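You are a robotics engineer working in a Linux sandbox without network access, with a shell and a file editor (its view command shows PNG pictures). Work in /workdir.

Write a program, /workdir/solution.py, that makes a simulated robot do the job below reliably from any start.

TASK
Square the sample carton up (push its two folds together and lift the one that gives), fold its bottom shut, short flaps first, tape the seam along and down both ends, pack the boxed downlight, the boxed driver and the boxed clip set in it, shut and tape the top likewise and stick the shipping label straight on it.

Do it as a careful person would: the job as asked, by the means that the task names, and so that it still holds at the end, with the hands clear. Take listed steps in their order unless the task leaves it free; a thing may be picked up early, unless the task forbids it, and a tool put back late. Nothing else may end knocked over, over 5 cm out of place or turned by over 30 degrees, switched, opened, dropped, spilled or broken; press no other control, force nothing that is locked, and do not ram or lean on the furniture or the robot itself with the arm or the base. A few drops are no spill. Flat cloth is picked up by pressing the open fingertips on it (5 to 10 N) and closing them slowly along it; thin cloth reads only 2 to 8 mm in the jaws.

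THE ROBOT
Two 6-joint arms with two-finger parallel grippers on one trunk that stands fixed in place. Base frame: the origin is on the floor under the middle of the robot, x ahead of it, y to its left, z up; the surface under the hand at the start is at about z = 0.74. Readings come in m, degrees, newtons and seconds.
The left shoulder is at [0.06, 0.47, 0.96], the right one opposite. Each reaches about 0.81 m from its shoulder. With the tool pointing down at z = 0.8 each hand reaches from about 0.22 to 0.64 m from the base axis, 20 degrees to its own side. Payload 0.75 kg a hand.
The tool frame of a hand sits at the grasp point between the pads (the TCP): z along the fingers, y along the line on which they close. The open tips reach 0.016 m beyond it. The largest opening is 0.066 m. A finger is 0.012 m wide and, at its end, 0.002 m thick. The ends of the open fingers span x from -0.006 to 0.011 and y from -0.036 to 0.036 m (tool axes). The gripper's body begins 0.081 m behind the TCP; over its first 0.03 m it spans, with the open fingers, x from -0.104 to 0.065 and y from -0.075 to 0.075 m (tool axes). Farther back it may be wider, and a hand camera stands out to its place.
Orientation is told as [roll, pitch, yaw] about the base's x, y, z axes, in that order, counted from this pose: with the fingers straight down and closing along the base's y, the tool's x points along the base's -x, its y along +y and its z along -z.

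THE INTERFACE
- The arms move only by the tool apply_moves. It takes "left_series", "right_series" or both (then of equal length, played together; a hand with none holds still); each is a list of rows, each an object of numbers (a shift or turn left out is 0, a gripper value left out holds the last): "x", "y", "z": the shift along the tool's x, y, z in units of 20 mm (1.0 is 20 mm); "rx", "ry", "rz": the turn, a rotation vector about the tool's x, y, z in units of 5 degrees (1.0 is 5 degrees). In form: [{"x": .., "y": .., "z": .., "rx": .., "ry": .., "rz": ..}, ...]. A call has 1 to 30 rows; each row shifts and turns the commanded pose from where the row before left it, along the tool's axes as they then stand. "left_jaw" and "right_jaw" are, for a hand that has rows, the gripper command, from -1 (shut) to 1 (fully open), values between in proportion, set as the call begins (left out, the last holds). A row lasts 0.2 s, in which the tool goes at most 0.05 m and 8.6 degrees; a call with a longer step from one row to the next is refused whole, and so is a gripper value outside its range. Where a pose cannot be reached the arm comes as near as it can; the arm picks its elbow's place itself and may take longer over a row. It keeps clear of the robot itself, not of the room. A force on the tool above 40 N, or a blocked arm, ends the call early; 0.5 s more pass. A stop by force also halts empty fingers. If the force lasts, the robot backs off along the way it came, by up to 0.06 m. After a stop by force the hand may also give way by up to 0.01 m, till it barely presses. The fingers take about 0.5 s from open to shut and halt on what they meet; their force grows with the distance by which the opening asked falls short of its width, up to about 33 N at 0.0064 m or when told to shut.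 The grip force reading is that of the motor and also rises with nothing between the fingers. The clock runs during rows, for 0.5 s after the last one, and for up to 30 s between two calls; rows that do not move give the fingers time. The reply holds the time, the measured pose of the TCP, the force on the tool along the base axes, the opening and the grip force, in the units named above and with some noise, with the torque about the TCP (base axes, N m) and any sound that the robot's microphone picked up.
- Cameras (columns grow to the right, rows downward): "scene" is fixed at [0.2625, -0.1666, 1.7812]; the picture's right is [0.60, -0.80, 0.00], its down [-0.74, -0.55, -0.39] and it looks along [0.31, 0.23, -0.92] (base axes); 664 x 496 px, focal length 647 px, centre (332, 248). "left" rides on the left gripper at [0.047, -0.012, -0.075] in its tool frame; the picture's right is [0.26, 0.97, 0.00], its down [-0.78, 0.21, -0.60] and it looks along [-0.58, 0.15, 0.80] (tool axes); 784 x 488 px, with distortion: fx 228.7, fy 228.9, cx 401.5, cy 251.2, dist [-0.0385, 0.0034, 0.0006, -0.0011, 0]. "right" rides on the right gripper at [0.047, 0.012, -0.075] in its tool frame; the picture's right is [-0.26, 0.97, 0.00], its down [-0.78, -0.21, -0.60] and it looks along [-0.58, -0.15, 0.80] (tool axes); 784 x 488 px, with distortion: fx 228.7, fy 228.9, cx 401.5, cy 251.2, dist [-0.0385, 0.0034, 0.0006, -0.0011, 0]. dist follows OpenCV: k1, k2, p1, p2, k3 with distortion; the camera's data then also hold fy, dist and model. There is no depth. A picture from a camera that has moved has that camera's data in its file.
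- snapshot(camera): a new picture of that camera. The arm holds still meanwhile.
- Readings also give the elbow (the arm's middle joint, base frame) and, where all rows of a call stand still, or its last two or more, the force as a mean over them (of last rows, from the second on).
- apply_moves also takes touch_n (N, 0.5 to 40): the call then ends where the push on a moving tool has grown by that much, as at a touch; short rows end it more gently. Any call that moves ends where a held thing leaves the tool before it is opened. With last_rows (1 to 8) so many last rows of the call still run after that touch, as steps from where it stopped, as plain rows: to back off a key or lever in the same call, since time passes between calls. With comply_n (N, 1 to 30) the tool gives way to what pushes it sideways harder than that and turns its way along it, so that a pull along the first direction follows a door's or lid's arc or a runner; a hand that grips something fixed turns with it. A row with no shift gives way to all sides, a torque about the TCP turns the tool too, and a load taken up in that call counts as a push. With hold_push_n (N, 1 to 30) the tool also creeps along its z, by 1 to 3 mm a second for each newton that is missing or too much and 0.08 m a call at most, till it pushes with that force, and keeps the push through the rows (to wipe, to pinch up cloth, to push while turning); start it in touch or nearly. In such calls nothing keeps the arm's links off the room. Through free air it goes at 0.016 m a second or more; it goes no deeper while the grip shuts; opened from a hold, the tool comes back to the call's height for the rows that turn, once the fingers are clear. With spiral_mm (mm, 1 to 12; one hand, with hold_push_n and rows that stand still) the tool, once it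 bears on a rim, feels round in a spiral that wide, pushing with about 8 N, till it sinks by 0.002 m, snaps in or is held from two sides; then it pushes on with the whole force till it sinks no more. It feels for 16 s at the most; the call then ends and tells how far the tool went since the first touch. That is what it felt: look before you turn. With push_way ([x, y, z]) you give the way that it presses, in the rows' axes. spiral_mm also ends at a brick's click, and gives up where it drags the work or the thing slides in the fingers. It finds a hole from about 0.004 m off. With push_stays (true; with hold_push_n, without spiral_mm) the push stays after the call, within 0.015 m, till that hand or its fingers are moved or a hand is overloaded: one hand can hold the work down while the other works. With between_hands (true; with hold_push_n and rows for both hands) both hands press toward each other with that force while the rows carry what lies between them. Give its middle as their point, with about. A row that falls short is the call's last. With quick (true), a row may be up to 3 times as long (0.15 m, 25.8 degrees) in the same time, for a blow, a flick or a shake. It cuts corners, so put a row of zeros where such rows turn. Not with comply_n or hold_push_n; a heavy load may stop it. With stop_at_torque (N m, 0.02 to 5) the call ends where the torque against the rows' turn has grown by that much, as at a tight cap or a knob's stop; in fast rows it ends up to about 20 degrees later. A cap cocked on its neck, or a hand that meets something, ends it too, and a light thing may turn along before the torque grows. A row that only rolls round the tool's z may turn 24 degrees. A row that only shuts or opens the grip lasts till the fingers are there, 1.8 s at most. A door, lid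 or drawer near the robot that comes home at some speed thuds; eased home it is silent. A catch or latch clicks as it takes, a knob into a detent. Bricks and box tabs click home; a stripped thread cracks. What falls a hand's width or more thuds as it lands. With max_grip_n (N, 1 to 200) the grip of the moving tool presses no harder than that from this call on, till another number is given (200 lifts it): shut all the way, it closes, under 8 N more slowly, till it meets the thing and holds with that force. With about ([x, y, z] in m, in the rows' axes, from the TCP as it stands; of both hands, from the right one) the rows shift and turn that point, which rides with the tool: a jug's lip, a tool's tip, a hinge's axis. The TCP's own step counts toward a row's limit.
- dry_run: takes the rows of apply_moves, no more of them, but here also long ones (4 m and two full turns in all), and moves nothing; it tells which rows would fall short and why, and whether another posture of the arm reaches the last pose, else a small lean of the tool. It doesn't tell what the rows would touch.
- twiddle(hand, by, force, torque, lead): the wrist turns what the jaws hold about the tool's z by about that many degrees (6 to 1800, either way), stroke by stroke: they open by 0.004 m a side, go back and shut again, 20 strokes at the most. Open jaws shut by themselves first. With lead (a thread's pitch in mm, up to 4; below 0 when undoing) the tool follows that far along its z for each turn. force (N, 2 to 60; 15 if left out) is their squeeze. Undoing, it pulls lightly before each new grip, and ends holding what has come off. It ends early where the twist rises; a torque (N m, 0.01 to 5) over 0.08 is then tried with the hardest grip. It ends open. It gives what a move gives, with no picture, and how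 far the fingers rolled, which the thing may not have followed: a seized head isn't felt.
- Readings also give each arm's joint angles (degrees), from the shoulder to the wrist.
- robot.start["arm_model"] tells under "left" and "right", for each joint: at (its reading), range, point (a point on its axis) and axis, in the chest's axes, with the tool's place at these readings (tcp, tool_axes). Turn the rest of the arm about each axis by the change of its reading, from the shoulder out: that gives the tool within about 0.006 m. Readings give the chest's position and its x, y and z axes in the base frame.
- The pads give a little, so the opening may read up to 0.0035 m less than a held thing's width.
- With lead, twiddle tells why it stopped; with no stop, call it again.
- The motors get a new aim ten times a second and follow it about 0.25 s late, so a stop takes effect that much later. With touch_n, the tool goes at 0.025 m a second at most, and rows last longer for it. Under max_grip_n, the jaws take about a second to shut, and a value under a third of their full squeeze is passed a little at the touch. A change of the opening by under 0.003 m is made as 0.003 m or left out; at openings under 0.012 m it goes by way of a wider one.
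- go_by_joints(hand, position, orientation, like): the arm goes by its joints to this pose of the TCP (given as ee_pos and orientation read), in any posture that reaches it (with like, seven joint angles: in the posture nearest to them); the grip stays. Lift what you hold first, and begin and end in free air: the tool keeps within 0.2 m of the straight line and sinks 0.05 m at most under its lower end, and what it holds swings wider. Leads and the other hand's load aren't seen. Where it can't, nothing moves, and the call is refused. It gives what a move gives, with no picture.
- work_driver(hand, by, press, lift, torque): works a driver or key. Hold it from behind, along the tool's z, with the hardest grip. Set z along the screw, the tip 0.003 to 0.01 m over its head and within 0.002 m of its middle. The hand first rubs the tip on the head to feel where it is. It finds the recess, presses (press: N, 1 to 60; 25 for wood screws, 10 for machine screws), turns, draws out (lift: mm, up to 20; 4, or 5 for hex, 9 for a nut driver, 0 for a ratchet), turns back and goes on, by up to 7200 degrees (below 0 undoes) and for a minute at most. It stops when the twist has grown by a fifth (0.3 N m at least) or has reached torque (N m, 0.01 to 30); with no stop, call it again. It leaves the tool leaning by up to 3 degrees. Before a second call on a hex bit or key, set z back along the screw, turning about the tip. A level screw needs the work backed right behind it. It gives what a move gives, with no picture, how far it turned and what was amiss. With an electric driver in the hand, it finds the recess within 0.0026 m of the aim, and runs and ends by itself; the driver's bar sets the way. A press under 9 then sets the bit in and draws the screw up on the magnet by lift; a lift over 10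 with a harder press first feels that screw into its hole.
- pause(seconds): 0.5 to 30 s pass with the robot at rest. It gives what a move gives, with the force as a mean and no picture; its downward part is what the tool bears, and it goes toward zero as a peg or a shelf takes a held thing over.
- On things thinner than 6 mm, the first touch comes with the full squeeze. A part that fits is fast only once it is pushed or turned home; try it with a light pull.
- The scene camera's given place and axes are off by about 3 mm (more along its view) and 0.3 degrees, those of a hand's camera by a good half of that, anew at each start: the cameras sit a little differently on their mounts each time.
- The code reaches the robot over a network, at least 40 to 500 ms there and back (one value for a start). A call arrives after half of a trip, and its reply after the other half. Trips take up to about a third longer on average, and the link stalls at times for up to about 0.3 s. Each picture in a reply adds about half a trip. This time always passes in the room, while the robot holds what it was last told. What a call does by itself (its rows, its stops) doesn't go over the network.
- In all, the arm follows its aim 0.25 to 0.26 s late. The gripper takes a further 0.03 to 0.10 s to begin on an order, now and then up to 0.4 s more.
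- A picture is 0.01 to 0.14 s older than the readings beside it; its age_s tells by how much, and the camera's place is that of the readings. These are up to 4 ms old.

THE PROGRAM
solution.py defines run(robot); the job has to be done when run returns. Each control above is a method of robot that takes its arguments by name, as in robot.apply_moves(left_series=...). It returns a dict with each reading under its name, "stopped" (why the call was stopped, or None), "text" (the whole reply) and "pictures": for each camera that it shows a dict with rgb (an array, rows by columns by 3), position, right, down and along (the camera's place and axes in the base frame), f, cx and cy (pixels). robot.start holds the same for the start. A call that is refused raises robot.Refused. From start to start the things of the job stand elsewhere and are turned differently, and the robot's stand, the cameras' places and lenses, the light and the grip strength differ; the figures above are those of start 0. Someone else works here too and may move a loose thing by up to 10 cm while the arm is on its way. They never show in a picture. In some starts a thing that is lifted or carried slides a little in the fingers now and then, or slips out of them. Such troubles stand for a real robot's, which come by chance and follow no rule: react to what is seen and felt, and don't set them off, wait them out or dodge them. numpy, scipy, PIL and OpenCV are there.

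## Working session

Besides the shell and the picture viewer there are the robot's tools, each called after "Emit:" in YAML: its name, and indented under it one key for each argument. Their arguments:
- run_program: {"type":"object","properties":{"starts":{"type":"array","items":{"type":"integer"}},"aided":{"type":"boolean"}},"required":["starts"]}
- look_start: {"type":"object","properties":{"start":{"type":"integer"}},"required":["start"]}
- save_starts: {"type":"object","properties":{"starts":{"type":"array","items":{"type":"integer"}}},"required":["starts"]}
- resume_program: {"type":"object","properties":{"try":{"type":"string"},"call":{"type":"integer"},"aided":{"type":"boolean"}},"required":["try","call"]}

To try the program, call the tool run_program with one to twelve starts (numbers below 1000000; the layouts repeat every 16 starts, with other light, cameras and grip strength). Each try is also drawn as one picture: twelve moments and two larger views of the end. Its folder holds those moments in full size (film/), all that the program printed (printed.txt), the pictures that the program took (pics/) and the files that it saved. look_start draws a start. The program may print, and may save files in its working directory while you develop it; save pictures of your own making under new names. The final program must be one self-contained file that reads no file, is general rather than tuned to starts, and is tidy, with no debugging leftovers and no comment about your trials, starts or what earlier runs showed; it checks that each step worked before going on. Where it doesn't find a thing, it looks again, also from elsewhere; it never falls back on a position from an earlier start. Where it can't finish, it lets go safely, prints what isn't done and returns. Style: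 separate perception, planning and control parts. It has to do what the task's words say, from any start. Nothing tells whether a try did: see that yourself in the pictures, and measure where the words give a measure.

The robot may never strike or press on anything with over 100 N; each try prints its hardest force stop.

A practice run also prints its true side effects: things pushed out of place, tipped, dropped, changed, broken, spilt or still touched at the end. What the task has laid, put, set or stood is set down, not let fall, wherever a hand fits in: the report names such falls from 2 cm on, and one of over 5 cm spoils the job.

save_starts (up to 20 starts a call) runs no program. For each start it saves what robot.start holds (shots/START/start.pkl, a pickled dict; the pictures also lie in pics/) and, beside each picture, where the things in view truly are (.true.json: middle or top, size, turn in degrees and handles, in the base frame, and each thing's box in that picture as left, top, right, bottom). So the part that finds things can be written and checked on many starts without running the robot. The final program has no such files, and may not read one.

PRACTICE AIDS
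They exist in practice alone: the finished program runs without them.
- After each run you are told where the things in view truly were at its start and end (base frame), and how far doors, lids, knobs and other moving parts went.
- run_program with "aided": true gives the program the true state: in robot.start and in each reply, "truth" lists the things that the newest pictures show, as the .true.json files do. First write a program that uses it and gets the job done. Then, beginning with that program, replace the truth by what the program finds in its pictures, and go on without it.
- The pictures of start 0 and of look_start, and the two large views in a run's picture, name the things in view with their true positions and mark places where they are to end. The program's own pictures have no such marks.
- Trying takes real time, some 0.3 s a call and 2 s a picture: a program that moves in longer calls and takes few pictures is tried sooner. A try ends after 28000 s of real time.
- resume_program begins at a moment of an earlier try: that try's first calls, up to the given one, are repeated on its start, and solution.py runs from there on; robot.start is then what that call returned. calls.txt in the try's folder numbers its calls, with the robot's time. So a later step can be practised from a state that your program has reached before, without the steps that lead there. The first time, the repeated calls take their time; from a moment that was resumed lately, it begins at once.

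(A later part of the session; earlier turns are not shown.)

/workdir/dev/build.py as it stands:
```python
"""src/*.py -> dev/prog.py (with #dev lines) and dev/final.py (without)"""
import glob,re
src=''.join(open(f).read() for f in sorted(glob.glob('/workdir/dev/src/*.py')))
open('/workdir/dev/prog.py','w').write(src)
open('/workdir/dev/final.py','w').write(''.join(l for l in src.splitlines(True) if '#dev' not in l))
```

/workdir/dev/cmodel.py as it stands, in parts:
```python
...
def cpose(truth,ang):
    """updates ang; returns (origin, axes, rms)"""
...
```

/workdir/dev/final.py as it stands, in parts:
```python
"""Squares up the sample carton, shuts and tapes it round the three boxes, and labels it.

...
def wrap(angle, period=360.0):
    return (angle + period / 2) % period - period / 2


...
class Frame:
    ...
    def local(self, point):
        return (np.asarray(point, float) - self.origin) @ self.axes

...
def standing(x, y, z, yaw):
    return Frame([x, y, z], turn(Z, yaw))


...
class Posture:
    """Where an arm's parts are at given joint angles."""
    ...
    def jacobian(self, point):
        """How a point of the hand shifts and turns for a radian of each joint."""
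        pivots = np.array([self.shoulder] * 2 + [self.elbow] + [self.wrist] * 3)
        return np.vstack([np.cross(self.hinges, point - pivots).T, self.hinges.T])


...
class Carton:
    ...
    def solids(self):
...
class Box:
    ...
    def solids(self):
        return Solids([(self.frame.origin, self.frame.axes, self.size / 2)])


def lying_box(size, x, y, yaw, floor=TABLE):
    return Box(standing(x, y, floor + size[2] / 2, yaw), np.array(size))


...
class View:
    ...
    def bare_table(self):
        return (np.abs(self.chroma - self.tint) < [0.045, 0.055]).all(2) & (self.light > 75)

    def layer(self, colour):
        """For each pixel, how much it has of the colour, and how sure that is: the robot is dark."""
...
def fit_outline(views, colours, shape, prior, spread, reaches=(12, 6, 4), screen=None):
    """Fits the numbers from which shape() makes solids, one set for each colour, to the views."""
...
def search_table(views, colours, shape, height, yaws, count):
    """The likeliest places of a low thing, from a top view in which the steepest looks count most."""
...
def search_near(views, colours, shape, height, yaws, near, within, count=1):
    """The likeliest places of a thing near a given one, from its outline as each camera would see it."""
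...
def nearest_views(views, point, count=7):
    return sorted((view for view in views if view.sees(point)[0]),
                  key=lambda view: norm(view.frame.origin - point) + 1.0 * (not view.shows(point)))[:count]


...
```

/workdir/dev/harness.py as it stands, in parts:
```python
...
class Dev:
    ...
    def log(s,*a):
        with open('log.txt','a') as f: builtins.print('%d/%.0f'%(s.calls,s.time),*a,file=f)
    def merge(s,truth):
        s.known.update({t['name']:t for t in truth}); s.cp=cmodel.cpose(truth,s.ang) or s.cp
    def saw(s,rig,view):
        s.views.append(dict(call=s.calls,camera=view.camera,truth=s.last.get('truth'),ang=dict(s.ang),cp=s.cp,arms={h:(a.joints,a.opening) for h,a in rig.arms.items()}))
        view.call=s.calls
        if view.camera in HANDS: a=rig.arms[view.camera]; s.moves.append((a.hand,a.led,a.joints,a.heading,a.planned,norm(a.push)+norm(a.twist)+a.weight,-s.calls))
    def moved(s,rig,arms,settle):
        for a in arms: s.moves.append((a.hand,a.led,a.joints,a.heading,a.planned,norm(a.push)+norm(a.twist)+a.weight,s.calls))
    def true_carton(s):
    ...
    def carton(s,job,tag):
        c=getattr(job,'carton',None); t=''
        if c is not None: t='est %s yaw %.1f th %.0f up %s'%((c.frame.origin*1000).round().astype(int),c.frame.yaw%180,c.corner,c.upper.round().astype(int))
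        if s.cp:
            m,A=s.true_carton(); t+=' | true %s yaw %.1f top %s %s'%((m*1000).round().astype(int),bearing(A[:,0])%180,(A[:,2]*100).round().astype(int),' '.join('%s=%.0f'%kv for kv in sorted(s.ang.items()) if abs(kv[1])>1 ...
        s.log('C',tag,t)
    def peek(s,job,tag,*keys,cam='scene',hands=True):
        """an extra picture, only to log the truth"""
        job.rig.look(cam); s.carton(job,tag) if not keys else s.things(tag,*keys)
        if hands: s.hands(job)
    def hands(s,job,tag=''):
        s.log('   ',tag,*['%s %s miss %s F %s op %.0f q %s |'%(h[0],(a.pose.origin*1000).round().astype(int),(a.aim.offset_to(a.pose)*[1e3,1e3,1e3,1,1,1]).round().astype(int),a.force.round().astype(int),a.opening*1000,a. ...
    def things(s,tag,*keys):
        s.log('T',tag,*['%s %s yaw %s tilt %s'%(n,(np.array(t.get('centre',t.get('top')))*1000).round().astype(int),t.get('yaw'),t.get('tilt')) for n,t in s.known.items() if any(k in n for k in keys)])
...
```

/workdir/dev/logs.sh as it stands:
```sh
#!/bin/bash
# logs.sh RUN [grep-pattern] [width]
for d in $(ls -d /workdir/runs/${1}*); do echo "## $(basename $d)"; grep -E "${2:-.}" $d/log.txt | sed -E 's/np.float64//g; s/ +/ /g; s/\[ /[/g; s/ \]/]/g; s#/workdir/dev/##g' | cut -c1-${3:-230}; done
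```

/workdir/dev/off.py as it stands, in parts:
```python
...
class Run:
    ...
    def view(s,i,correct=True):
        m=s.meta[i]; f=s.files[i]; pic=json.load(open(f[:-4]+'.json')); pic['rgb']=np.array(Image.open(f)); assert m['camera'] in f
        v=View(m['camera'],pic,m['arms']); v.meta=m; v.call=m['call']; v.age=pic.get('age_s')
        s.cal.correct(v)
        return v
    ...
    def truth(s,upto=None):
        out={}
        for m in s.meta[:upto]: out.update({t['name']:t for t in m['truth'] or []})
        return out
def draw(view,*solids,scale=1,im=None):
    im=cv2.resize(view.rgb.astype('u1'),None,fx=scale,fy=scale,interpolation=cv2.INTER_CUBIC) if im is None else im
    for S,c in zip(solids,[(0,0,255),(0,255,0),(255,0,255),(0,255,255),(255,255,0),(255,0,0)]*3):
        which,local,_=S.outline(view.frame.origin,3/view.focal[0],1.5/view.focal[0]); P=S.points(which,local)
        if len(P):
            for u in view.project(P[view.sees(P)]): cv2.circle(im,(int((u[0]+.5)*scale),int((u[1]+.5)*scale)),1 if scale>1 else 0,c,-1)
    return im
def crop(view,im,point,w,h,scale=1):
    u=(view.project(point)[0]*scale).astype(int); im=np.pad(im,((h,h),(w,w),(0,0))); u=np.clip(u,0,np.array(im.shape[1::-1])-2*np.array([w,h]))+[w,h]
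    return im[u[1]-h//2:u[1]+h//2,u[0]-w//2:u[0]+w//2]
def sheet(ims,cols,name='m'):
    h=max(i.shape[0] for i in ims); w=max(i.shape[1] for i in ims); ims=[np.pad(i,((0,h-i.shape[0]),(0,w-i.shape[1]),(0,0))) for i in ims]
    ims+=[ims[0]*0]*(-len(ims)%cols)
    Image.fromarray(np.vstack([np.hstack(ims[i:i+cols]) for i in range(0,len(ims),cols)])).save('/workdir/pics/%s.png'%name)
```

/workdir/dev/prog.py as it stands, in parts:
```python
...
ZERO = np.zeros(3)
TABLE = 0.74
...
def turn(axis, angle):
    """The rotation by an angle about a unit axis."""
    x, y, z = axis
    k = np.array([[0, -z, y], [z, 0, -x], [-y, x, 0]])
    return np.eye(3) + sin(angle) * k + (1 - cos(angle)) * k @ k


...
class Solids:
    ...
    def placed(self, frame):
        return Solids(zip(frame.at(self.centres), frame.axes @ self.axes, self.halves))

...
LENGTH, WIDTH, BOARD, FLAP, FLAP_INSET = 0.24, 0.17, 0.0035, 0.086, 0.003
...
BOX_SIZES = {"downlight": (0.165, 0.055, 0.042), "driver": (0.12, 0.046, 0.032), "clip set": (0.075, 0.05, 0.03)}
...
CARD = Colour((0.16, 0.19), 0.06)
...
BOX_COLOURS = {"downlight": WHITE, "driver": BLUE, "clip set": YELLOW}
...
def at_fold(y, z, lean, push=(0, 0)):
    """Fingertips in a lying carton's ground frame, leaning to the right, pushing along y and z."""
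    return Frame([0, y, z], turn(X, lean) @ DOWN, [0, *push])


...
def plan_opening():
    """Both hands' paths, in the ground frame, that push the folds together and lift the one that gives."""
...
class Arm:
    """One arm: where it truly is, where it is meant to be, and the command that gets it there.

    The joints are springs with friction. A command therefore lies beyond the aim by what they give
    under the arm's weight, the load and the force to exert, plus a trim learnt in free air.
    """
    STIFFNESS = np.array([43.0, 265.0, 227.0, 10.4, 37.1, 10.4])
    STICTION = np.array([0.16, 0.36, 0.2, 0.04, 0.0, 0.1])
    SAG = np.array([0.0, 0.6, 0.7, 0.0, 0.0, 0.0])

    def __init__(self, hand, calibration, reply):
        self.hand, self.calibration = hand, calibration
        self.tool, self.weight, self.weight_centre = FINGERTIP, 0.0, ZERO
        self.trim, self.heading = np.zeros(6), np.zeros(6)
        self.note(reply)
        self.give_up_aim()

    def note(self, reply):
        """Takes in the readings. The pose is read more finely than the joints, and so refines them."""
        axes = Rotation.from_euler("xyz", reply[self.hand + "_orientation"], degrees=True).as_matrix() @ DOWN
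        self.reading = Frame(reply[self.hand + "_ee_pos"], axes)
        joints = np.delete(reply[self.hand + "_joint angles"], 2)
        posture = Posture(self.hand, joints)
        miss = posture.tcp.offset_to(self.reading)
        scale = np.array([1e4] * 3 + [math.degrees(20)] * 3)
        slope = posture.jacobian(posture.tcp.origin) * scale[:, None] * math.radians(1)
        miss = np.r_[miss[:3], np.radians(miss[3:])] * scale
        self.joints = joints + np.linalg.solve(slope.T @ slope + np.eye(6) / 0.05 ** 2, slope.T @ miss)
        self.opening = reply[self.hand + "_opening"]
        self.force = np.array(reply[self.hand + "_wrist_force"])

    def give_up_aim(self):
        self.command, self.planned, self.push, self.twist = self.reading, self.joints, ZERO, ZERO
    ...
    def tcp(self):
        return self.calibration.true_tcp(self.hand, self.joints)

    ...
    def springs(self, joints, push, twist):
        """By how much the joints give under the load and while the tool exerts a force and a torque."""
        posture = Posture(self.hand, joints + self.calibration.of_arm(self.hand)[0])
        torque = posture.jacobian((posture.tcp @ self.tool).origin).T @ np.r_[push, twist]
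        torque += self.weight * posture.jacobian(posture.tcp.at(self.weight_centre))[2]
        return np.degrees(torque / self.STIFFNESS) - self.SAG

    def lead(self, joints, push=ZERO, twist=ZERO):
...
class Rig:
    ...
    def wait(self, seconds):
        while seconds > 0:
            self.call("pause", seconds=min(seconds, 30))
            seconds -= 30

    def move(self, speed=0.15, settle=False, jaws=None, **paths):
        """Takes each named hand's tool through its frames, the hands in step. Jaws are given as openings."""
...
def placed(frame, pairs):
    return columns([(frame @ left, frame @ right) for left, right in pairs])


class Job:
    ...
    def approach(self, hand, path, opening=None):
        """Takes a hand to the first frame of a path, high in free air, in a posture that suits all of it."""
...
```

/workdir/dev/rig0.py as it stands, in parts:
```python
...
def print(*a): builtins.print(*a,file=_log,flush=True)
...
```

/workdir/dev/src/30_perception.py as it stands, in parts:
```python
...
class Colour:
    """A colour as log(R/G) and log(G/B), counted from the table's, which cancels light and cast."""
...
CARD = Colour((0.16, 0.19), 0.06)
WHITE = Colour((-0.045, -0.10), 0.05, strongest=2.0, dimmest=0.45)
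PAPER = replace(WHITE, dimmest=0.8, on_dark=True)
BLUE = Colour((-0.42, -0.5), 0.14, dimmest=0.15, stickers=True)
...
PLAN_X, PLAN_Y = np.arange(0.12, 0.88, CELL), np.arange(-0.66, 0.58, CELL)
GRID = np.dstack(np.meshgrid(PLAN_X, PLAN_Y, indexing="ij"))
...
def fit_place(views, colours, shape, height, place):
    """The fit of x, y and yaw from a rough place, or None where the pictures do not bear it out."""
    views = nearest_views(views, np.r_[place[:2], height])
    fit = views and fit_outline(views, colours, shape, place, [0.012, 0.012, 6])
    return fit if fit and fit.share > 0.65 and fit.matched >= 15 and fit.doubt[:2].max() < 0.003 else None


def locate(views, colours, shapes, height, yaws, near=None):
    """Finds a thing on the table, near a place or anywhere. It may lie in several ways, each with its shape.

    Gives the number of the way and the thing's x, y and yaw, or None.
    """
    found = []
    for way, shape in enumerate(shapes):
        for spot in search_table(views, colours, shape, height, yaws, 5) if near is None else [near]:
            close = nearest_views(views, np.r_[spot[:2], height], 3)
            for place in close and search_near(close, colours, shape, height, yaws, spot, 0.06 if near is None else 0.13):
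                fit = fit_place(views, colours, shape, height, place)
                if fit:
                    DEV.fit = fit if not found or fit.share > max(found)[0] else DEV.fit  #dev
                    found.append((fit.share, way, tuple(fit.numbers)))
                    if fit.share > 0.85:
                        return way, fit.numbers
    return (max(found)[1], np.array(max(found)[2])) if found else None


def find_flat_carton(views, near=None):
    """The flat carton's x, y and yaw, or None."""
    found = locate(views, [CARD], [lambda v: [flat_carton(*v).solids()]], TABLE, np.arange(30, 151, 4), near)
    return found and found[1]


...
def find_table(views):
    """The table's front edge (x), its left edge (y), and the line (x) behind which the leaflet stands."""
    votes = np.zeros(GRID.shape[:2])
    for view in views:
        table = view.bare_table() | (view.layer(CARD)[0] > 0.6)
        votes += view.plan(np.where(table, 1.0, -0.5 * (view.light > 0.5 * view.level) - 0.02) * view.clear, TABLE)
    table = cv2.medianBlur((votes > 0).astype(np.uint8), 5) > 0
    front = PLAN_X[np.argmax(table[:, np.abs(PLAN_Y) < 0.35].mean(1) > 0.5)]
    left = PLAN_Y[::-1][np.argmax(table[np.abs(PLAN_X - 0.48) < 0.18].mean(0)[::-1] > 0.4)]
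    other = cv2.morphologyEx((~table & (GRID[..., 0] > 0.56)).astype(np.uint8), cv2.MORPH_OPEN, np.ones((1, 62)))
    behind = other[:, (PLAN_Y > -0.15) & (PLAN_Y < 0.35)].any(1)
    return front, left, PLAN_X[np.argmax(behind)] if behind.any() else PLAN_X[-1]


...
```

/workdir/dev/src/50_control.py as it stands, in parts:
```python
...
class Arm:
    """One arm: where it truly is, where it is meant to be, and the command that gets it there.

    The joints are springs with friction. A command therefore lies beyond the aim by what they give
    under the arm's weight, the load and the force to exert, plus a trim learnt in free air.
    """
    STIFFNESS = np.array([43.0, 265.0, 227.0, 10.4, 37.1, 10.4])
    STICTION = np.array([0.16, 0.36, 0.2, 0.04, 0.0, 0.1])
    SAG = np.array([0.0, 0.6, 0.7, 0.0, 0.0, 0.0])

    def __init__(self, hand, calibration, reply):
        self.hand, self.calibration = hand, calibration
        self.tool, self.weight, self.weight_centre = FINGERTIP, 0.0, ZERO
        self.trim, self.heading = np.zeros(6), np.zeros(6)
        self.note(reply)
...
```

```bash
cd /workdir; cat > dev/t_sag.py <<'E'
from off import *
import sys
rows=[]
for d in sum([sorted(glob.glob('/workdir/runs/%s_*'%r)) for r in sys.argv[1:]],[]):
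    M=pickle.load(open(d+'/dev.pkl','rb'))['moves']
    for hand,led,q,head,plan,load,call in M:
        if load>0: continue
        P=Posture(hand,q); rows.append((d[-7:]+hand[0],led,q,head,call,[P.jacobian(p)[2] for p in (P.elbow,P.wrist,P.tcp.origin)]))
np.set_printoptions(precision=2)
for rest in (True,False):
  print('at rest' if rest else 'after move')
  R=[r for r in rows if (r[4]<0)==rest]
  for j in range(6):
    A=np.array([[1,r[3][j],r[5][1][j]*(j<3),r[5][2][j]*(j>=1)] for r in R]); b=np.array([r[2][j]-r[1][j] for r in R])
    c=least_squares(lambda c:A@c-b,np.zeros(4),loss='cauchy',f_scale=0.1).x; e=A@c-b
    print(j,len(R),'const,heading,wrist lever,tcp lever',c,'abs err pct',np.percentile(abs(e),[50,80,95]))
    if rest and j<3:
        print('    per arm heading coef',np.array([np.median([(b[i]-A[i]@(c*[1,0,1,1]))*A[i,1] for i in range(len(R)) if R[i][0]==k]) for k in sorted({r[0] for r in R})]))
        print('    per arm offset     ',np.array([np.median([-e[i] for i in range(len(R)) if R[i][0]==k]) for k in sorted({r[0] for r in R})]))
E
./py dev/t_sag.py 057
./py - <<'E'
from off import *
r=Run('057_start9')
for m in r.meta[-14:-7]: print(m['call'],m['camera'],[t['name'].replace('sample carton','') for t in m['truth'] or []])
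E
```

```text
at rest
0 124 const,heading,wrist lever,tcp lever [ 0.   -0.23  0.    0.  ] abs err pct [0.14 0.23 0.37]
    per arm heading coef [-0.15 -0.27 -0.34 -0.27 -0.13 -0.33 -0.22 -0.29 -0.19 -0.24 -0.35 -0.36]
    per arm offset      [ 0.09 -0.07 -0.12  0.    0.02 -0.09  0.01 -0.23  0.04 -0.01  0.02  0.06]
1 124 const,heading,wrist lever,tcp lever [-0.11 -0.49 -1.64 -0.69] abs err pct [0.16 0.28 0.55]
    per arm heading coef [-0.5  -0.35 -0.58 -0.4  -0.65 -0.39 -0.52 -0.37 -0.55 -0.44 -0.63 -0.4 ]
    per arm offset      [ 0.02  0.13 -0.04  0.05  0.02 -0.1  -0.05 -0.09  0.03  0.04 -0.13 -0.07]
2 124 const,heading,wrist lever,tcp lever [ 0.01 -0.44 -1.28 -0.79] abs err pct [0.18 0.39 0.74]
    per arm heading coef [-0.32 -0.39 -0.54 -0.22 -0.44 -0.44 -0.48 -0.41 -0.51 -0.48 -0.63 -0.45]
    per arm offset      [ 0.03 -0.19 -0.11  0.08  0.    0.02  0.31 -0.03 -0.05 -0.15  0.19 -0.01]
3 124 const,heading,wrist lever,tcp lever [-0.03 -0.13  0.03 -2.25] abs err pct [0.11 0.19 0.31]
4 124 const,heading,wrist lever,tcp lever [-0.05 -0.09 -1.99 -1.31] abs err pct [0.15 0.3  0.52]
5 124 const,heading,wrist lever,tcp lever [-0.03 -0.23  0.    0.  ] abs err pct [0.17 0.34 0.56]
after move
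0 334 const,heading,wrist lever,tcp lever [ 0.03 -0.21  0.    0.  ] abs err pct [0.09 0.23 0.39]
1 334 const,heading,wrist lever,tcp lever [-0.05 -0.51 -1.77 -0.54] abs err pct [0.16 0.32 0.68]
2 334 const,heading,wrist lever,tcp lever [ 0.22 -0.42 -0.79 -0.65] abs err pct [0.19 0.4  0.65]
3 334 const,heading,wrist lever,tcp lever [-0.01 -0.08 -0.   -2.84] abs err pct [0.11 0.23 0.44]
4 334 const,heading,wrist lever,tcp lever [-0.   -0.11  0.   -1.97] abs err pct [0.15 0.34 0.56]
5 334 const,heading,wrist lever,tcp lever [-0.03 -0.23  0.    0.  ] abs err pct [0.17 0.34 0.59]
107 scene ['', 'boxed downlight', ' inside', 'boxed driver', 'boxed clip set', 'shipping label', 'red tape gun']
124 scene ['', 'boxed downlight', ' inside', 'boxed driver', 'boxed clip set', 'shipping label', 'red tape gun']
134 scene ['', 'boxed downlight', ' inside', 'boxed driver', 'boxed clip set', 'shipping label', ' left wall', ' right wall', ' left bottom flap', ' left top flap', ' front bottom flap', ' back wall', ' right bottom flap', ' right top flap', ' front top flap', ' back bottom flap']
137 scene ['', 'boxed downlight', ' inside', 'boxed driver', 'boxed clip set', 'shipping label', ' front bottom flap', ' left bottom flap', ' left wall', ' right wall', ' back wall', ' right bottom flap', ' right top flap', ' back bottom flap', ' front top flap', ' left top flap']
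141 scene ['', 'boxed downlight', ' inside', 'boxed driver', 'boxed clip set', 'shipping label', ' left wall', ' left bottom flap', ' front bottom flap', ' left top flap', ' front top flap', ' back wall', ' right wall', ' back bottom flap', ' right bottom flap', ' back top flap']
145 scene ['', 'boxed downlight', ' inside', 'boxed driver', 'boxed clip set', 'shipping label', ' left wall', ' front bottom flap', ' front top flap', ' left bottom flap', ' left top flap', ' back wall', ' right wall', ' back bottom flap', ' back top flap', ' right top flap']
149 scene ['', 'boxed downlight', ' inside', 'boxed driver', 'boxed clip set', 'shipping label', ' right wall', ' back wall', ' right top flap', ' back top flap', ' right bottom flap', ' back bottom flap', 'red tape gun', ' left wall', 'label feeder', ' left bottom flap']
```

```bash
cd /workdir; python3 - <<'E'
import re
p='dev/src/50_control.py'; s=open(p).read()
s=s.replace("""    STICTION = np.array([0.16, 0.36, 0.2, 0.04, 0.0, 0.1])
    SAG = np.array([0.0, 0.6, 0.7, 0.0, 0.0, 0.0])
""","""    STICTION = np.array([0.23, 0.49, 0.43, 0.11, 0.09, 0.22])
    SAG_AT_WRIST = np.array([0.0, 1.45, 1.25, 0.0, 0.0, 0.0])
    SAG_AT_TCP = np.array([0.0, 0.65, 0.8, 2.4, 1.6, 0.0])
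""")
s=s.replace("""        return np.degrees(torque / self.STIFFNESS) - self.SAG
""","""        return (np.degrees(torque / self.STIFFNESS) + self.SAG_AT_WRIST * posture.jacobian(posture.wrist)[2]
                + self.SAG_AT_TCP * posture.jacobian(posture.tcp.origin)[2])
""")
s=s.replace("""        self.force = np.array(reply[self.hand + "_wrist_force"])
""","""        self.force = np.array(reply[self.hand + "_wrist_force"])
        self.torque = np.array(reply[self.hand + "_ft_torque"])
""")
open(p,'w').write(s)
p='dev/harness.py'; s=open(p).read()
s=s.replace("""        s.known.update({t['name']:t for t in truth}); s.cp=cmodel.cpose(truth,s.ang) or s.cp
""","""        old=s.known.get('sample carton'); s.known.update({t['name']:t for t in truth}); cp=cmodel.cpose(truth,s.ang); new=s.known.get('sample carton')
        if cp is None and s.cp and old and new is not old: cp=(np.array(new['centre']),turn(Z,new.get('yaw',0)-old.get('yaw',0))@s.cp[1],-1)
        s.cp=cp or s.cp
""")
s=s.replace("    def things(s,","""    def springs(s,a):
        P=Posture(a.hand,a.joints); t=-P.jacobian(P.tcp.origin).T@np.r_[a.force,a.torque]; d=a.led-a.joints-a.springs(a.joints,ZERO,ZERO)
        s.log('   K',a.hand[0],'F',a.force,'tau',t,'dq',d,'K',(t/np.radians(d)).round())
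    def things(s,""")
open(p,'w').write(s)
E
python3 dev/build.py
cat > solution.py <<'E'
import sys; sys.path.insert(0,'/workdir/dev')
import harness
from prog import *
def extra(job,dev,mark):
    rig,ground=job.rig,job.carton.ground
    near,squeeze,arc=plan_opening()
    for hand,path in placed(ground,near+squeeze+arc).items(): job.approach(hand,path,0.0)
    rig.move(**placed(ground,near[1:]),settle=True)
    rig.move(**placed(ground,squeeze[:1]),speed=0.03,settle=True); dev.hands(job)
    left,right=LENGTH/2+0.003,-LENGTH/2-WIDTH-0.003
    for f in (0,2,4,6,8,10):
        rig.move(**placed(ground,[(at_fold(left,0.002,-29,(-f,-min(f,3))),at_fold(right,0.005,8,(f,0)))]),speed=0.02)
        for a in (job.left,job.right): dev.springs(a)
        dev.peek(job,'f%d'%f)
        if f in (4,10):
            rig.wait(5)
            for a in (job.left,job.right): dev.springs(a)
def run(robot): harness.run(robot,skip=True,extra=extra)
E
```

```text
(no output)
```

Emit:
resume_program:
  try: "057_start11"
  call: 85
  aided: true

```text
start 11: the program ran to its end; ended at 196 s after 29 calls; force stops 0; side effects: order is still touched; order back is still touched; order left is still touched; picture: runs/058_start11/film.png
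truly, at the start (base frame, m): sample carton middle [0.378, 0.009, 0.742], turned -102.0 degrees; boxed downlight middle [0.495, 0.324, 0.761], turned -60.0 degrees; sample carton inside top [0.334, 0.018, 0.828], turned -102.0 degrees; boxed driver middle [0.305, 0.422, 0.756], turned 6.0 degrees; boxed clip set middle [0.321, 0.292, 0.755], turned -37.0 degrees; shipping label middle [0.66, -0.255, 0.815], turned -91.0 degrees; sample carton back wall middle [0.343, -0.158, 0.752], turned to 178.0 degrees (shut 90.0, open 0.0); sample carton back bottom flap middle [0.251, -0.138, 0.752], turned to 0.0 degrees (shut 90.0, open 0.0); sample carton left wall middle [0.385, 0.043, 0.749], turned to 2.0 degrees (shut 90.0, open 0.0); sample carton back top flap middle [0.434, -0.177, 0.752], turned to 0.0 degrees (shut 90.0, open 0.0); sample carton front bottom flap middle [0.286, 0.028, 0.742], turned to 0.0 degrees (shut 90.0, open 0.0); sample carton left bottom flap middle [0.297, 0.062, 0.749], turned to 0.0 degrees (shut 90.0, open 0.0); sample carton front top flap middle [0.469, -0.011, 0.742], turned to 0.0 degrees (shut 90.0, open 0.0); sample carton left top flap middle [0.473, 0.024, 0.749], turned to 0.0 degrees (shut 90.0, open 0.0); leaflet middle [0.727, 0.136, 0.873], turned -86.0 degrees; red tape gun middle [0.428, -0.428, 0.769], turned -16.0 degrees
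truly, at the end (base frame, m): sample carton middle [0.378, 0.0, 0.742], turned -90.0 degrees; boxed downlight middle [0.495, 0.324, 0.761], turned -60.0 degrees; sample carton inside top [0.333, 0.0, 0.829], turned -90.0 degrees; boxed driver middle [0.305, 0.422, 0.756], turned 6.0 degrees; boxed clip set middle [0.321, 0.292, 0.755], turned -37.0 degrees; shipping label middle [0.66, -0.255, 0.815], turned -91.0 degrees; sample carton left wall middle [0.378, 0.035, 0.749], turned to 2.0 degrees (shut 90.0, open 0.0); sample carton back wall middle [0.379, -0.17, 0.751], turned to 178.0 degrees (shut 90.0, open 0.0); sample carton left top flap middle [0.468, 0.036, 0.749], turned to 0.0 degrees (shut 90.0, open 0.0); sample carton right bottom flap middle [0.289, -0.205, 0.745], turned to 0.1 degrees (shut 90.0, open 0.0); sample carton left bottom flap middle [0.288, 0.035, 0.749], turned to 0.0 degrees (shut 90.0, open 0.0); red tape gun middle [0.428, -0.428, 0.769], turned -16.0 degrees; sample carton back top flap middle [0.473, -0.169, 0.751], turned to 0.0 degrees (shut 90.0, open 0.0); sample carton front top flap middle [0.472, 0.001, 0.742], turned to 0.0 degrees (shut 90.0, open 0.0); sample carton back bottom flap middle [0.285, -0.17, 0.751], turned to 0.0 degrees (shut 90.0, open 0.0); sample carton front bottom flap middle [0.284, 0.0, 0.742], turned to 0.2 degrees (shut 90.0, open 0.0)
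truly, parts that move: sample carton back wall turns from 90 (shut) to 0 (open) degrees: 178 at the start, 178 to 178 on the way, 178 at the end; sample carton back bottom flap turns from 90 (shut) to 0 (open) degrees: 0 at the start, 0 to 0 on the way, 0 at the end; sample carton left wall turns from 90 (shut) to 0 (open) degrees: 2 at the start, 2 to 2 on the way, 2 at the end; sample carton back top flap turns from 90 (shut) to 0 (open) degrees: 0 at the start, 0 to 0 on the way, 0 at the end; sample carton front bottom flap turns from 90 (shut) to 0 (open) degrees: 0 at the start, 0 to 0.2 on the way, 0.2 at the end; sample carton left bottom flap turns from 90 (shut) to 0 (open) degrees: 0 at the start, 0 to 0 on the way, 0 at the end; sample carton front top flap turns from 90 (shut) to 0 (open) degrees: 0 at the start, 0 to 0 on the way, 0 at the end; sample carton left top flap turns from 90 (shut) to 0 (open) degrees: 0 at the start, 0 to 0 on the way, 0 at the end
```

```bash
cd /workdir; dev/logs.sh 058; sed -n 83,87p runs/057_start11/calls.txt
```

```text
## 058_start11
85/150 RESUMED 0.05
94/168 l [383 130 745] miss [1 0 0 0 0 0] F [-2 2 2] op 0 q [36 35 109 54 29 -14] | r [385 -302 746] miss [1 0 0 0 0 0] F [4 0 -2] op 0 q [23 25 120 15 34 13] |
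95/170 K l F [-4.4 3.3 2.1] tau [-0.5 -0.2 -1.8 0.2 -0.8 0.] dq [0.3 0.5 -0.4 0.1 -0.2 0.] K [-93. -17. 279. 124. 234. 30.]
95/170 K r F [-3.6 -2.5 2.] tau [0.2 -0.1 -1.6 0.2 -0.8 0.] dq [0.5 0.3 -0.4 -0.4 -0.2 0.7] K [20. -24. 211. -23. 280. 1.]
97/171 C f0 est [383 -86 746] yaw 90.3 th 2 up [0 0 0 0] | true [377 -87 747] yaw 90.1 top [100 0 0] th=2
97/171 l [383 123 742] miss [2 1 0 0 0 0] F [-3 3 2] op 0 q [37 35 108 53 29 -12] | r [384 -295 745] miss [0 -1 0 0 0 0] F [-3 -2 2] op 0 q [24 26 119 14 34 14] |
98/172 K l F [-1.1 6.8 5.4] tau [1.7 1.4 -0.8 0.4 -0.1 0.1] dq [1.1 0.6 -0.3 0.4 -0.1 0.] K [91. 137. 171. 56. 77. 187.]
98/172 K r F [-1.8 -5.4 1.1] tau [1.3 -0.5 -1.6 0.7 -0.7 0.1] dq [1.1 0.2 -0.4 0.7 -0.2 0.4] K [65. -105. 206. 59. 200. 24.]
100/174 C f2 est [383 -86 746] yaw 90.3 th 2 up [0 0 0 0] | true [377 -85 747] yaw 90.1 top [100 0 0] th=2
100/174 l [384 122 742] miss [2 0 0 0 0 0] F [-3 7 8] op 0 q [37 35 108 53 29 -12] | r [384 -293 744] miss [0 1 -1 0 0 0] F [-3 -7 2] op 0 q [24 26 119 15 34 14] |
101/175 K l F [-1.8 12.2 8.3] tau [3.2 2. -1.7 0.8 -0.1 0.1] dq [2. 0.6 -0.4 0.6 -0. 0.4] K [91. 195. 285. 86. 160. 12.]
101/175 K r F [-1.3 -11.6 1.8] tau [3.3 -0.5 -2.3 1.4 -0.7 0.2] dq [2.2 0.2 -0.5 1.3 -0.3 0.4] K [86. -171. 259. 59. 122. 28.]
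103/176 C f4 est [383 -86 746] yaw 90.3 th 2 up [0 0 0 0] | true [378 -85 747] yaw 90.1 top [100 0 0] th=2
103/176 l [384 122 742] miss [3 0 0 0 0 0] F [-2 12 10] op 0 q [37 36 108 53 29 -13] | r [385 -293 744] miss [1 1 -1 0 0 -1] F [-1 -12 2] op 0 q [24 26 119 15 34 14] |
104/182 K l F [-2.8 12. 10.1] tau [2.8 2.7 -1.6 0.7 -0.4 0.1] dq [2.1 0.5 -0.4 0.3 -0.1 0.5] K [78. 277. 238. 127. 269. 8.]
104/182 K r F [-2.3 -11.3 2.9] tau [3.1 -0.3 -2.4 1.3 -0.9 0.2] dq [2.3 0.1 -0.5 1.2 -0.3 0.4] K [78. -112. 291. 62. 148. 26.]
105/183 K l F [-1.6 16. 9.9] tau [4.4 2.3 -2.2 1.2 -0. 0.2] dq [2.9 0.5 -0.5 1.3 0. 0.4] K [86. 260. 249. 52. -77. 31.]
105/183 K r F [-0.9 -17.2 2.4] tau [5.1 -0.8 -3.1 2.1 -0.9 0.2] dq [3.3 0.1 -0.6 1.9 -0.5 0.4] K [89. -455. 308. 63. 119. 38.]
107/184 C f6 est [383 -86 746] yaw 90.3 th 2 up [0 0 0 0] | true [378 -85 747] yaw 90.0 top [100 0 0] th=2
107/184 l [384 122 742] miss [3 0 0 0 0 1] F [-3 17 11] op 0 q [37 36 108 54 29 -12] | r [385 -293 744] miss [1 1 -1 1 0 -2] F [-2 -16 3] op 0 q [24 26 119 16 34 14] |
108/186 K l F [0.8 21. 9.5] tau [6.6 1.6 -3.1 1.7 0.2 0.3] dq [3.8 0.4 -0.7 2.1 0.1 0.1] K [99. 203. 257. 46. 92. 129.]
108/186 K r F [0.5 -22.2 3.9] tau [6.9 -0.3 -3.1 2.7 -0.7 0.3] dq [4.3 0. -0.7 2.5 -0.3 0.4] K [92. -1340. 263. 60. 139. 45.]
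110/187 C f8 est [383 -86 746] yaw 90.3 th 2 up [0 0 0 0] | true [379 -85 747] yaw 90.3 top [100 1 0] th=2
110/187 l [384 122 742] miss [2 0 0 0 0 1] F [0 20 12] op 0 q [37 36 108 54 29 -13] | r [386 -293 744] miss [2 1 -1 1 0 -2] F [1 -21 3] op 0 q [23 26 119 17 34 14] |
111/188 K l F [0.4 23.2 10.1] tau [6.8 1.6 -3.5 2.2 0.3 0.6] dq [4.7 0.4 -0.9 2.6 0.2 0.7] K [83. 252. 222. 48. 83. 50.]
111/188 K r F [0.1 -26.4 2.5] tau [8.2 -1.3 -4.3 3.1 -0.9 0.3] dq [5.3 -0. -0.9 3.1 -0.5 0.6] K [88. 5264. 288. 57. 100. 26.]
113/190 C f10 est [383 -86 746] yaw 90.3 th 2 up [0 0 0 0] | true [379 -85 747] yaw 90.3 top [100 1 0] th=2
113/190 l [384 122 742] miss [2 0 0 0 1 1] F [1 24 10] op 0 q [37 36 108 54 29 -13] | r [386 -293 744] miss [2 1 -1 1 0 -3] F [0 -26 5] op 0 q [23 26 119 17 34 14] |
114/196 K l F [-0.5 23. 9.9] tau [6.5 1.6 -3.6 2.2 0.2 0.7] dq [4.7 0.4 -0.9 2.5 0.2 0.7] K [79. 238. 227. 49. 45. 54.]
114/196 K r F [0.4 -25.4 5.7] tau [7.9 0. -3.4 3. -0.8 0.3] dq [5.5 -0. -0.9 2.8 -0.5 0.5] K [83. -62. 226. 60. 88. 30.]
114/196 END real 24 s
83 148.8 s pause
84 148.9 s snapshot
85 150.2 s pause
86 153.8 s apply_moves
87 156.8 s apply_moves
```

```bash
cd /workdir
python3 - <<'E'
p='/workdir/dev/src/50_control.py'; s=open(p).read()
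s=s.replace("[43.0, 265.0, 227.0, 10.4, 37.1, 10.4]","[88.0, 250.0, 245.0, 58.0, 100.0, 35.0]")
open(p,'w').write(s)
p='/workdir/dev/harness.py'; s=open(p).read()
s=s.replace("+a.weight,-s.calls))","+a.weight,-s.calls,np.r_[a.force,a.torque]))").replace("+a.weight,s.calls))","+a.weight,s.calls,np.r_[a.force,a.torque]))")
open(p,'w').write(s)
p='/workdir/dev/t_sag.py'; s=open(p).read()
s=s.replace("load,call in M","load,call,*_ in M"); open(p,'w').write(s)
E
python3 dev/build.py; cat dev/t_find.py; ./py dev/t_find.py 057
```

```text
from off import *
class D: fit=None
prog.DEV=D
ims=[]
for r in sorted(glob.glob('/workdir/runs/%s*'%sys.argv[1])):
    R=Run(r); T=R.truth(19); V=[R.view(i) for i in range(19)]; m=R.meta[0]; o,A,_=m['cp']
    gauge=np.r_[(R.job.carton.frame.origin-(o-A[:,1]*0.085))[:2],0]; s=r[-7:]; t0=time.time()
    for VV in (V,):
      for n,key,f,per in (('downlight','boxed downlight',find_box,180),('driver','boxed driver',find_box,180),('clip set','boxed clip set',find_box,180),(None,'red tape gun',find_gun,360),(None,'shipping label',find_label,90)):
        D.fit=None; x=f(VV,n) if n else f(VV)
        if x is None: s+=' | NONE'; continue
        F=getattr(x,'frame',x); t=T[key]; e=(F.origin-gauge-t['centre'])*1000
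        s+=' |%3.0f%3.0f%5.1f %2.0f%%'%(e[0],e[1],wrap(F.yaw-t['yaw'],per),D.fit.share*100)+('S' if n and x.size[1]<x.size[2] else '')
      s+=' %.0fs\n       '%(time.time()-t0)
    print(s.rstrip(),np.array(find_table(V))*1000,T.get('leaflet',{}).get('centre'))
start11 |-19 14  0.1 91% |-20 15  0.9 79% |-20 13  1.9 99% |-16 13  0.2 91% |-18 13  0.3 80% 10s [192. 560. 644.] [0.727, 0.136, 0.873]
start13 | -0 -2 -0.0 91% | -1 -0  0.4 91% | -0 -1 -0.5 91% | -0  0  0.2 96% | -3 -1 -0.5 87% 7s [188. 504. 688.] [0.751, 0.037, 0.873]
_start3 | -3  0  0.1 99% | -1 -1 -0.1 97% | -3 -1  0.8 93% |  1 -0  1.0 90% | -1  1  0.3 74% 8s [188. 504. 676.] [0.764, 0.056, 0.873]
_start6 |  0 -1 -0.7 96% |  0 -1  0.0 100% | NONE | -1  0  0.1 90% | -2  1  0.6 94% 11s [236. 452. 560.] [0.814, 0.006, 0.873]
_start7 | 23-97 -0.4 91% | 24-96  0.5 94% | 24-96  0.2 89% | 24-98  0.5 86% | 21-96 -0.3 81% 6s [184. 400. 664.] [0.739, -0.026, 0.873]
_start9 | 48-95  0.2 81% | 48-94  0.2 96% | 48-95  0.7 92% | 49-94  0.2 90% | 47-94  0.0 90% 9s [188. 496. 676.] [0.764, 0.056, 0.873]
```

```bash
cd /workdir; ./py - <<'E'
from off import *
class D: fit=None
prog.DEV=D
ims=[]
for r,name in (('057_start6','clip set'),('056_start10','downlight')):
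    R=Run(r); T=R.truth(19); V=[R.view(i) for i in range(19)]; t=T['boxed '+name]; size=BOX_SIZES[name]
    shape=lambda v:[lying_box(size,*v).solids()]; col=[BOX_COLOURS[name]]; h=TABLE+0.8*size[2]
    print(r,t['centre'],t['yaw'],[np.round(p*[1000,1000,1]) for p in search_table(V,col,shape,h,np.arange(0,180,9),5)])
    place=np.r_[t['centre'][:2],t['yaw']]; near=nearest_views(V,np.r_[place[:2],h])
    print('  near',search_near(near[:3],col,shape,h,np.arange(0,180,9),place,0.06))
    f=fit_outline(near,col,shape,place,[0.012,0.012,6]); print('  fit',f.numbers*[1000,1000,1],f.matched,f.expected,f.doubt*1000)
    for v in near[:4]:
        im=draw(v,*shape(f.numbers),scale=2); ims.append(crop(v,im,np.r_[place[:2],h],300,220,2))
        sh,su=v.layer(col[0]); im=cv2.resize((np.dstack([sh,sh*su,su])*255).astype('u1'),None,fx=2,fy=2); ims.append(crop(v,im,np.r_[place[:2],h],300,220,2))
sheet(ims,4)
E
```

```text
057_start6 [0.348, 0.267, 0.755] -172.0 [array([348., 264.,  18.]), array([ 648., -308.,   45.]), array([ 588., -536.,  144.]), array([ 388., -524.,   36.]), array([ 712., -304.,  135.])]
  near [array([ 0.3,  0.3, 45. ])]
  fit [ 345.6  267.2 -171.4] 79 93 [   0.4    0.4 1040.1]
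056_start10 [0.457, 0.318, 0.761] -152.0 [array([456., 316.,  27.]), array([504., 336.,  27.]), array([412., 292.,  27.]), array([ 680., -220.,  171.]), array([720., 220., 153.])]
  near [array([ 0.5,  0.3, 27. ])]
  fit [ 456.9  314.7 -152.1] 92 167 [  0.3   0.4 448.4]
```

View /workdir/pics/m.png

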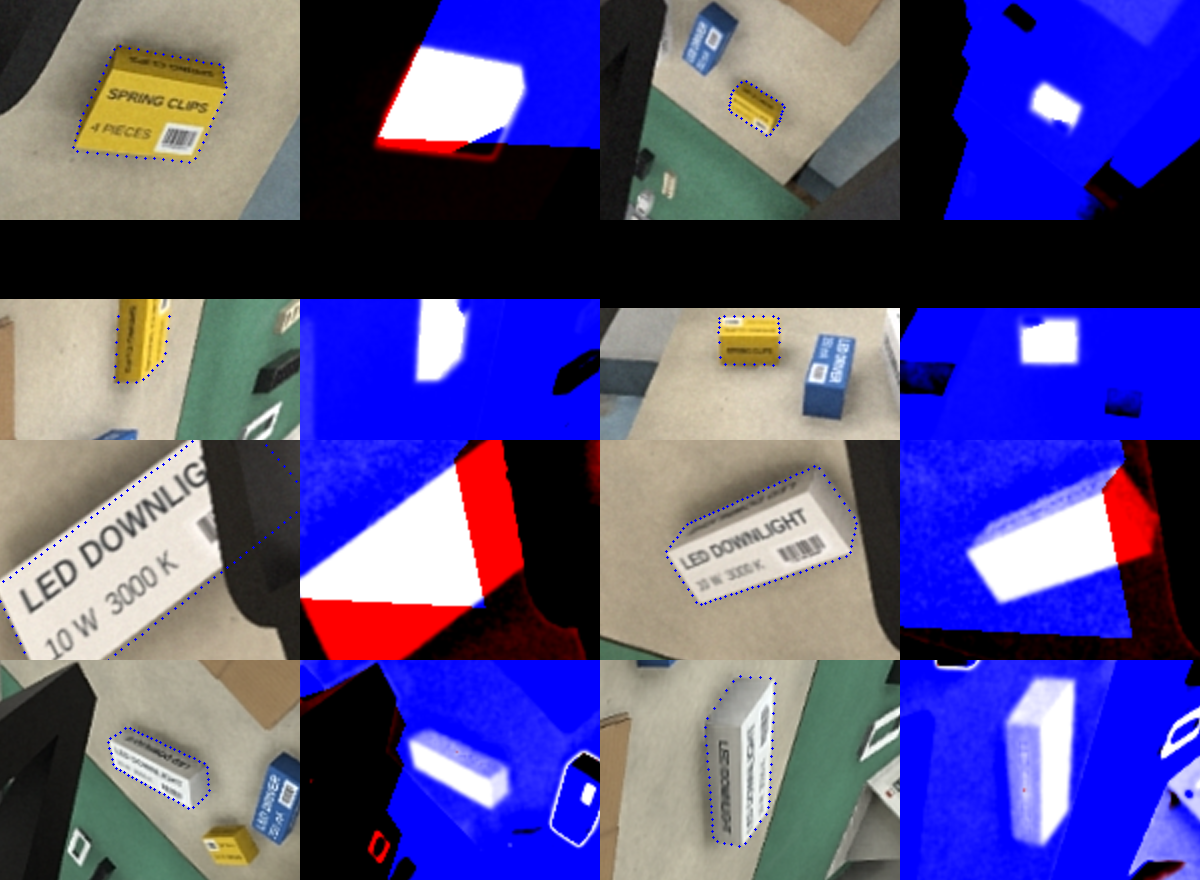

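```bash
cd /workdir; grep -h -A12 '"leaflet"' shots/11/pics/*scene.true.json | tr -d ' \n' | cut -c1-300; echo; python3 - <<'E'
p='/workdir/dev/src/30_perception.py'; s=open(p).read()
s=s.replace("""WHITE = Colour((-0.045, -0.10), 0.05, strongest=2.0, dimmest=0.45)
PAPER = replace(WHITE, dimmest=0.8, on_dark=True)""","""WHITE = Colour((-0.033, -0.072), 0.045, strongest=2.8, dimmest=0.45)
PAPER = Colour((-0.045, -0.10), 0.05, strongest=2.0, dimmest=0.8, on_dark=True)""")
s=s.replace("""    found = []
    for way, shape in enumerate(shapes):
        for spot in search_table(views, colours, shape, height, yaws, 5) if near is None else [near]:
            close = nearest_views(views, np.r_[spot[:2], height], 3)
            for place in close and search_near(close, colours, shape, height, yaws, spot, 0.06 if near is None else 0.13):
                fit = fit_place(views, colours, shape, height, place)
                if fit:
                    DEV.fit = fit if not found or fit.share > max(found)[0] else DEV.fit  #dev
                    found.append((fit.share, way, tuple(fit.numbers)))
                    if fit.share > 0.85:
                        return way, fit.numbers
    return (max(found)[1], np.array(max(found)[2])) if found else None
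""","""    def guesses(shape):
        for spot in search_table(views, colours, shape, height, yaws, 5) if near is None else [near]:
            yield spot
            close = nearest_views(views, np.r_[spot[:2], height], 3)
            yield from close and search_near(close, colours, shape, height, yaws, spot, 0.06 if near is None else 0.14)

    found = []
    for way, shape in enumerate(shapes):
        for guess in guesses(shape):
            fit = fit_place(views, colours, shape, height, guess)
            if fit:
                DEV.fit = fit if not found or fit.share > max(found)[0] else DEV.fit  #dev
                found.append((fit.share, way, tuple(fit.numbers)))
                if fit.share > 0.85:
                    return way, fit.numbers
    return (max(found)[1], np.array(max(found)[2])) if found else None
""")
s=s.replace('''    """The table's front edge (x), its left edge (y), and the line (x) behind which the leaflet stands."""''','''    """The table's front edge (x), its left edge (y), and a frame at the foot of the leaflet that stands on it."""''')
s=s.replace("""    other = cv2.morphologyEx((~table & (GRID[..., 0] > 0.56)).astype(np.uint8), cv2.MORPH_OPEN, np.ones((1, 62)))
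    behind = other[:, (PLAN_Y > -0.15) & (PLAN_Y < 0.35)].any(1)
    return front, left, PLAN_X[np.argmax(behind)] if behind.any() else PLAN_X[-1]
""","""    foot = table & (cv2.blur(table.astype(np.float32), (1, 21), anchor=(0, 0)) < 0.2)
    foot = GRID[foot & (np.abs(GRID - [0.69, 0.08]) < [0.13, 0.26]).all(2)]
    lines = [standing(x, 0.08, TABLE, yaw) for x in np.arange(0.56, 0.82, 0.003) for yaw in np.arange(-20, 21, 1.5)]
    return front, left, max(lines, key=lambda line: (np.abs((foot - line.origin[:2]) @ line.axes[:2, 0]) < 0.005).sum())
""")
open(p,'w').write(s)
p='/workdir/dev/t_find.py'; s=open(p).read()
s=s.replace("gauge=np.r_[(R.job.carton.frame.origin-(o-A[:,1]*0.085))[:2],0]","gauge=np.r_[(find_flat_carton(V)[:2]-(o-A[:,1]*0.085)[:2]),0]")
s=s.replace("print(s.rstrip(),np.array(find_table(V))*1000,T.get('leaflet',{}).get('centre'))","f,l,L=find_table(V); t=T.get('leaflet'); print(s.rstrip(),'%.0f %.0f'%(f*1000,l*1000),t and (L.local(t['centre'])*1000,wrap(L.yaw-t['yaw']-90)))")
s=s.replace("for r in sorted(glob.glob('/workdir/runs/%s*'%sys.argv[1])):","for r in sum([sorted(glob.glob('/workdir/runs/%s*'%a)) for a in sys.argv[1:]],[]):")
open(p,'w').write(s)
E
python3 dev/build.py; (./py dev/t_find.py 057 > /tmp/a &  ./py dev/t_find.py 056 > /tmp/b; wait; cat /tmp/a /tmp/b)
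```

```text
{"time_s":0.0,"things":[{"name":"samplecarton","centre":[0.378,0.009,0.742],"size":[0.24,0.101,0.004],"yaw":-102.0,"tilt":0,"foot_top_z":[0.74,0.743]},{"name":"boxeddownlight","centre":[0.495,0.324,0.761],"size":[0.165,0.055,0.042],"yaw":-60.0,"tilt":0,"foot_top_z":[0.74,0.782],"box":[133,281,202,37

start11 | -2  1  0.0 81% | -3  2  0.6 79% | -3 -0  1.9 99% |  1 -0  0.3 91% | -1  0  0.3 80% 14s 192 560 (array([-35.9,  60.8, 133. ]), 3.0)
start13 | -1 -2 -0.0 79% | -1 -0  0.4 91% | -0 -1 -0.5 91% | -0  0  0.2 96% | -3 -1 -0.5 87% 8s 188 504 (array([-11.5, -43.4, 133. ]), 3.0)
_start3 | -3 -0  0.1 94% | -1 -1 -0.0 97% | -3 -1  0.8 93% |  2 -0  1.0 90% | -1  1  0.3 74% 4s 188 504 (array([-25.6, -22.3, 133. ]), 4.0)
_start6 | -0 -1 -0.8 98% |  1 -1  0.0 100% |  0  0  1.3 85% | -1  0  0.1 90% | -2  1  0.6 94% 8s 236 452 (array([101.6, -73.1, 133. ]), -0.5)
_start7 |  0 -1 -0.4 94% |  0  0  0.4 94% |  0 -0  0.2 89% |  0 -2  0.5 86% | -2 -0 -0.3 81% 5s 184 400 (array([  -2.8, -106. ,  133. ]), 5.0)
_start9 | -2 -0  0.2 92% | -1  1  0.2 96% | -1 -0  0.7 92% |  0  1  0.2 90% | -2  1  0.0 90% 4s 188 496 (array([-32.8, -24.3, 133. ]), -0.5)
_start1 |  3 -1 -0.3 89% |  2  1 -0.0 98% |  1  1 -0.4 86% | -4  1  0.4 88% | -2 -2 -0.7 91% 6s 192 544 (array([ 94.8,  46.4, 133. ]), 0.0)
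start10 | -1  1 -0.1 85% | -1 -1  0.1 97% | -1 -1  0.5 87% |  2  1  0.5 86% | -1 -0  0.0 93% 5s 188 496 (array([ -1., -24., 133.]), 2.5)
start11 | -2  0 -0.0 84% | -3  2  0.8 80% | -3 -0  1.8 97% |  1 -1  0.3 90% | -1 -0  0.3 86% 13s 192 556 (array([-31.5,  59.3, 133. ]), 1.5)
start12 | -2 -1 -0.3 85% | -0 -2 -0.2 97% |  0 -2 -1.2 90% |  0  0 -0.3 91% | -2  0 -0.1 85% 10s 288 504 (array([ 99. ,   4.9, 133. ]), -1.5)
start15 |  1 -1 -0.3 100% |  1  0 -0.1 100% |  1  0 -0.0 92% | -1 -0  0.2 90% | -2  0  0.1 92% 5s 244 552 (array([ 91.3,  15.4, 133. ]), 0.0)
_start2 | -2 -1 -0.0 88% | -0 -0  0.4 95% | -1 -1 -0.2 91% |  0  0  0.7 87% | -1  1  0.2 89% 5s 192 500 (array([-31.6, -21.8, 133. ]), 4.0)
_start5 | -1 -1 -0.1 86% | -0 -0 -0.5 95% | -0 -0 -0.1 95% | -0  1  0.8 90% | -2 -0 -0.2 97% 4s 192 576 (array([-37.9, 123.2, 133. ]), -5.0)
_start8 | -1 -2  0.4 91% | -0 -1  0.1 95% |  1 -1 -0.1 99% | -0 -1 -0.0 90% | -1  1 -0.2 92% 4s 188 504 (array([-21.4, -23.6, 133. ]), 1.0)
```

```bash
cd /workdir; ./py - <<'E'
from off import *
ims=[]
for r in ('057_start11','057_start9','056_start5','057_start6'):
    R=Run(r); V=[R.view(i) for i in range(19)]
    votes = np.zeros(GRID.shape[:2])
    for view in V:
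        table = view.bare_table() | (view.layer(CARD)[0] > 0.6)
        votes += view.plan(np.where(table, 1.0, -0.5 * (view.light > 0.5 * view.level) - 0.02) * view.clear, TABLE)
    im=np.clip(128+votes*20,0,255).astype('u1')[::-1,::-1]; ims.append(np.dstack([im]*3))
v=V[3]; ims.append(cv2.resize(v.rgb,(310,193)));ims.append(cv2.resize(V[6].rgb,(310,193)))
sheet(ims,3)
print(R.truth(19)['leaflet'])
E
```

```text
{'name': 'leaflet', 'centre': [0.814, 0.006, 0.873], 'size': [0.42, 0.193, 0.265], 'yaw': -90.0, 'tilt': 0, 'foot_top_z': [0.74, 1.005]}
```

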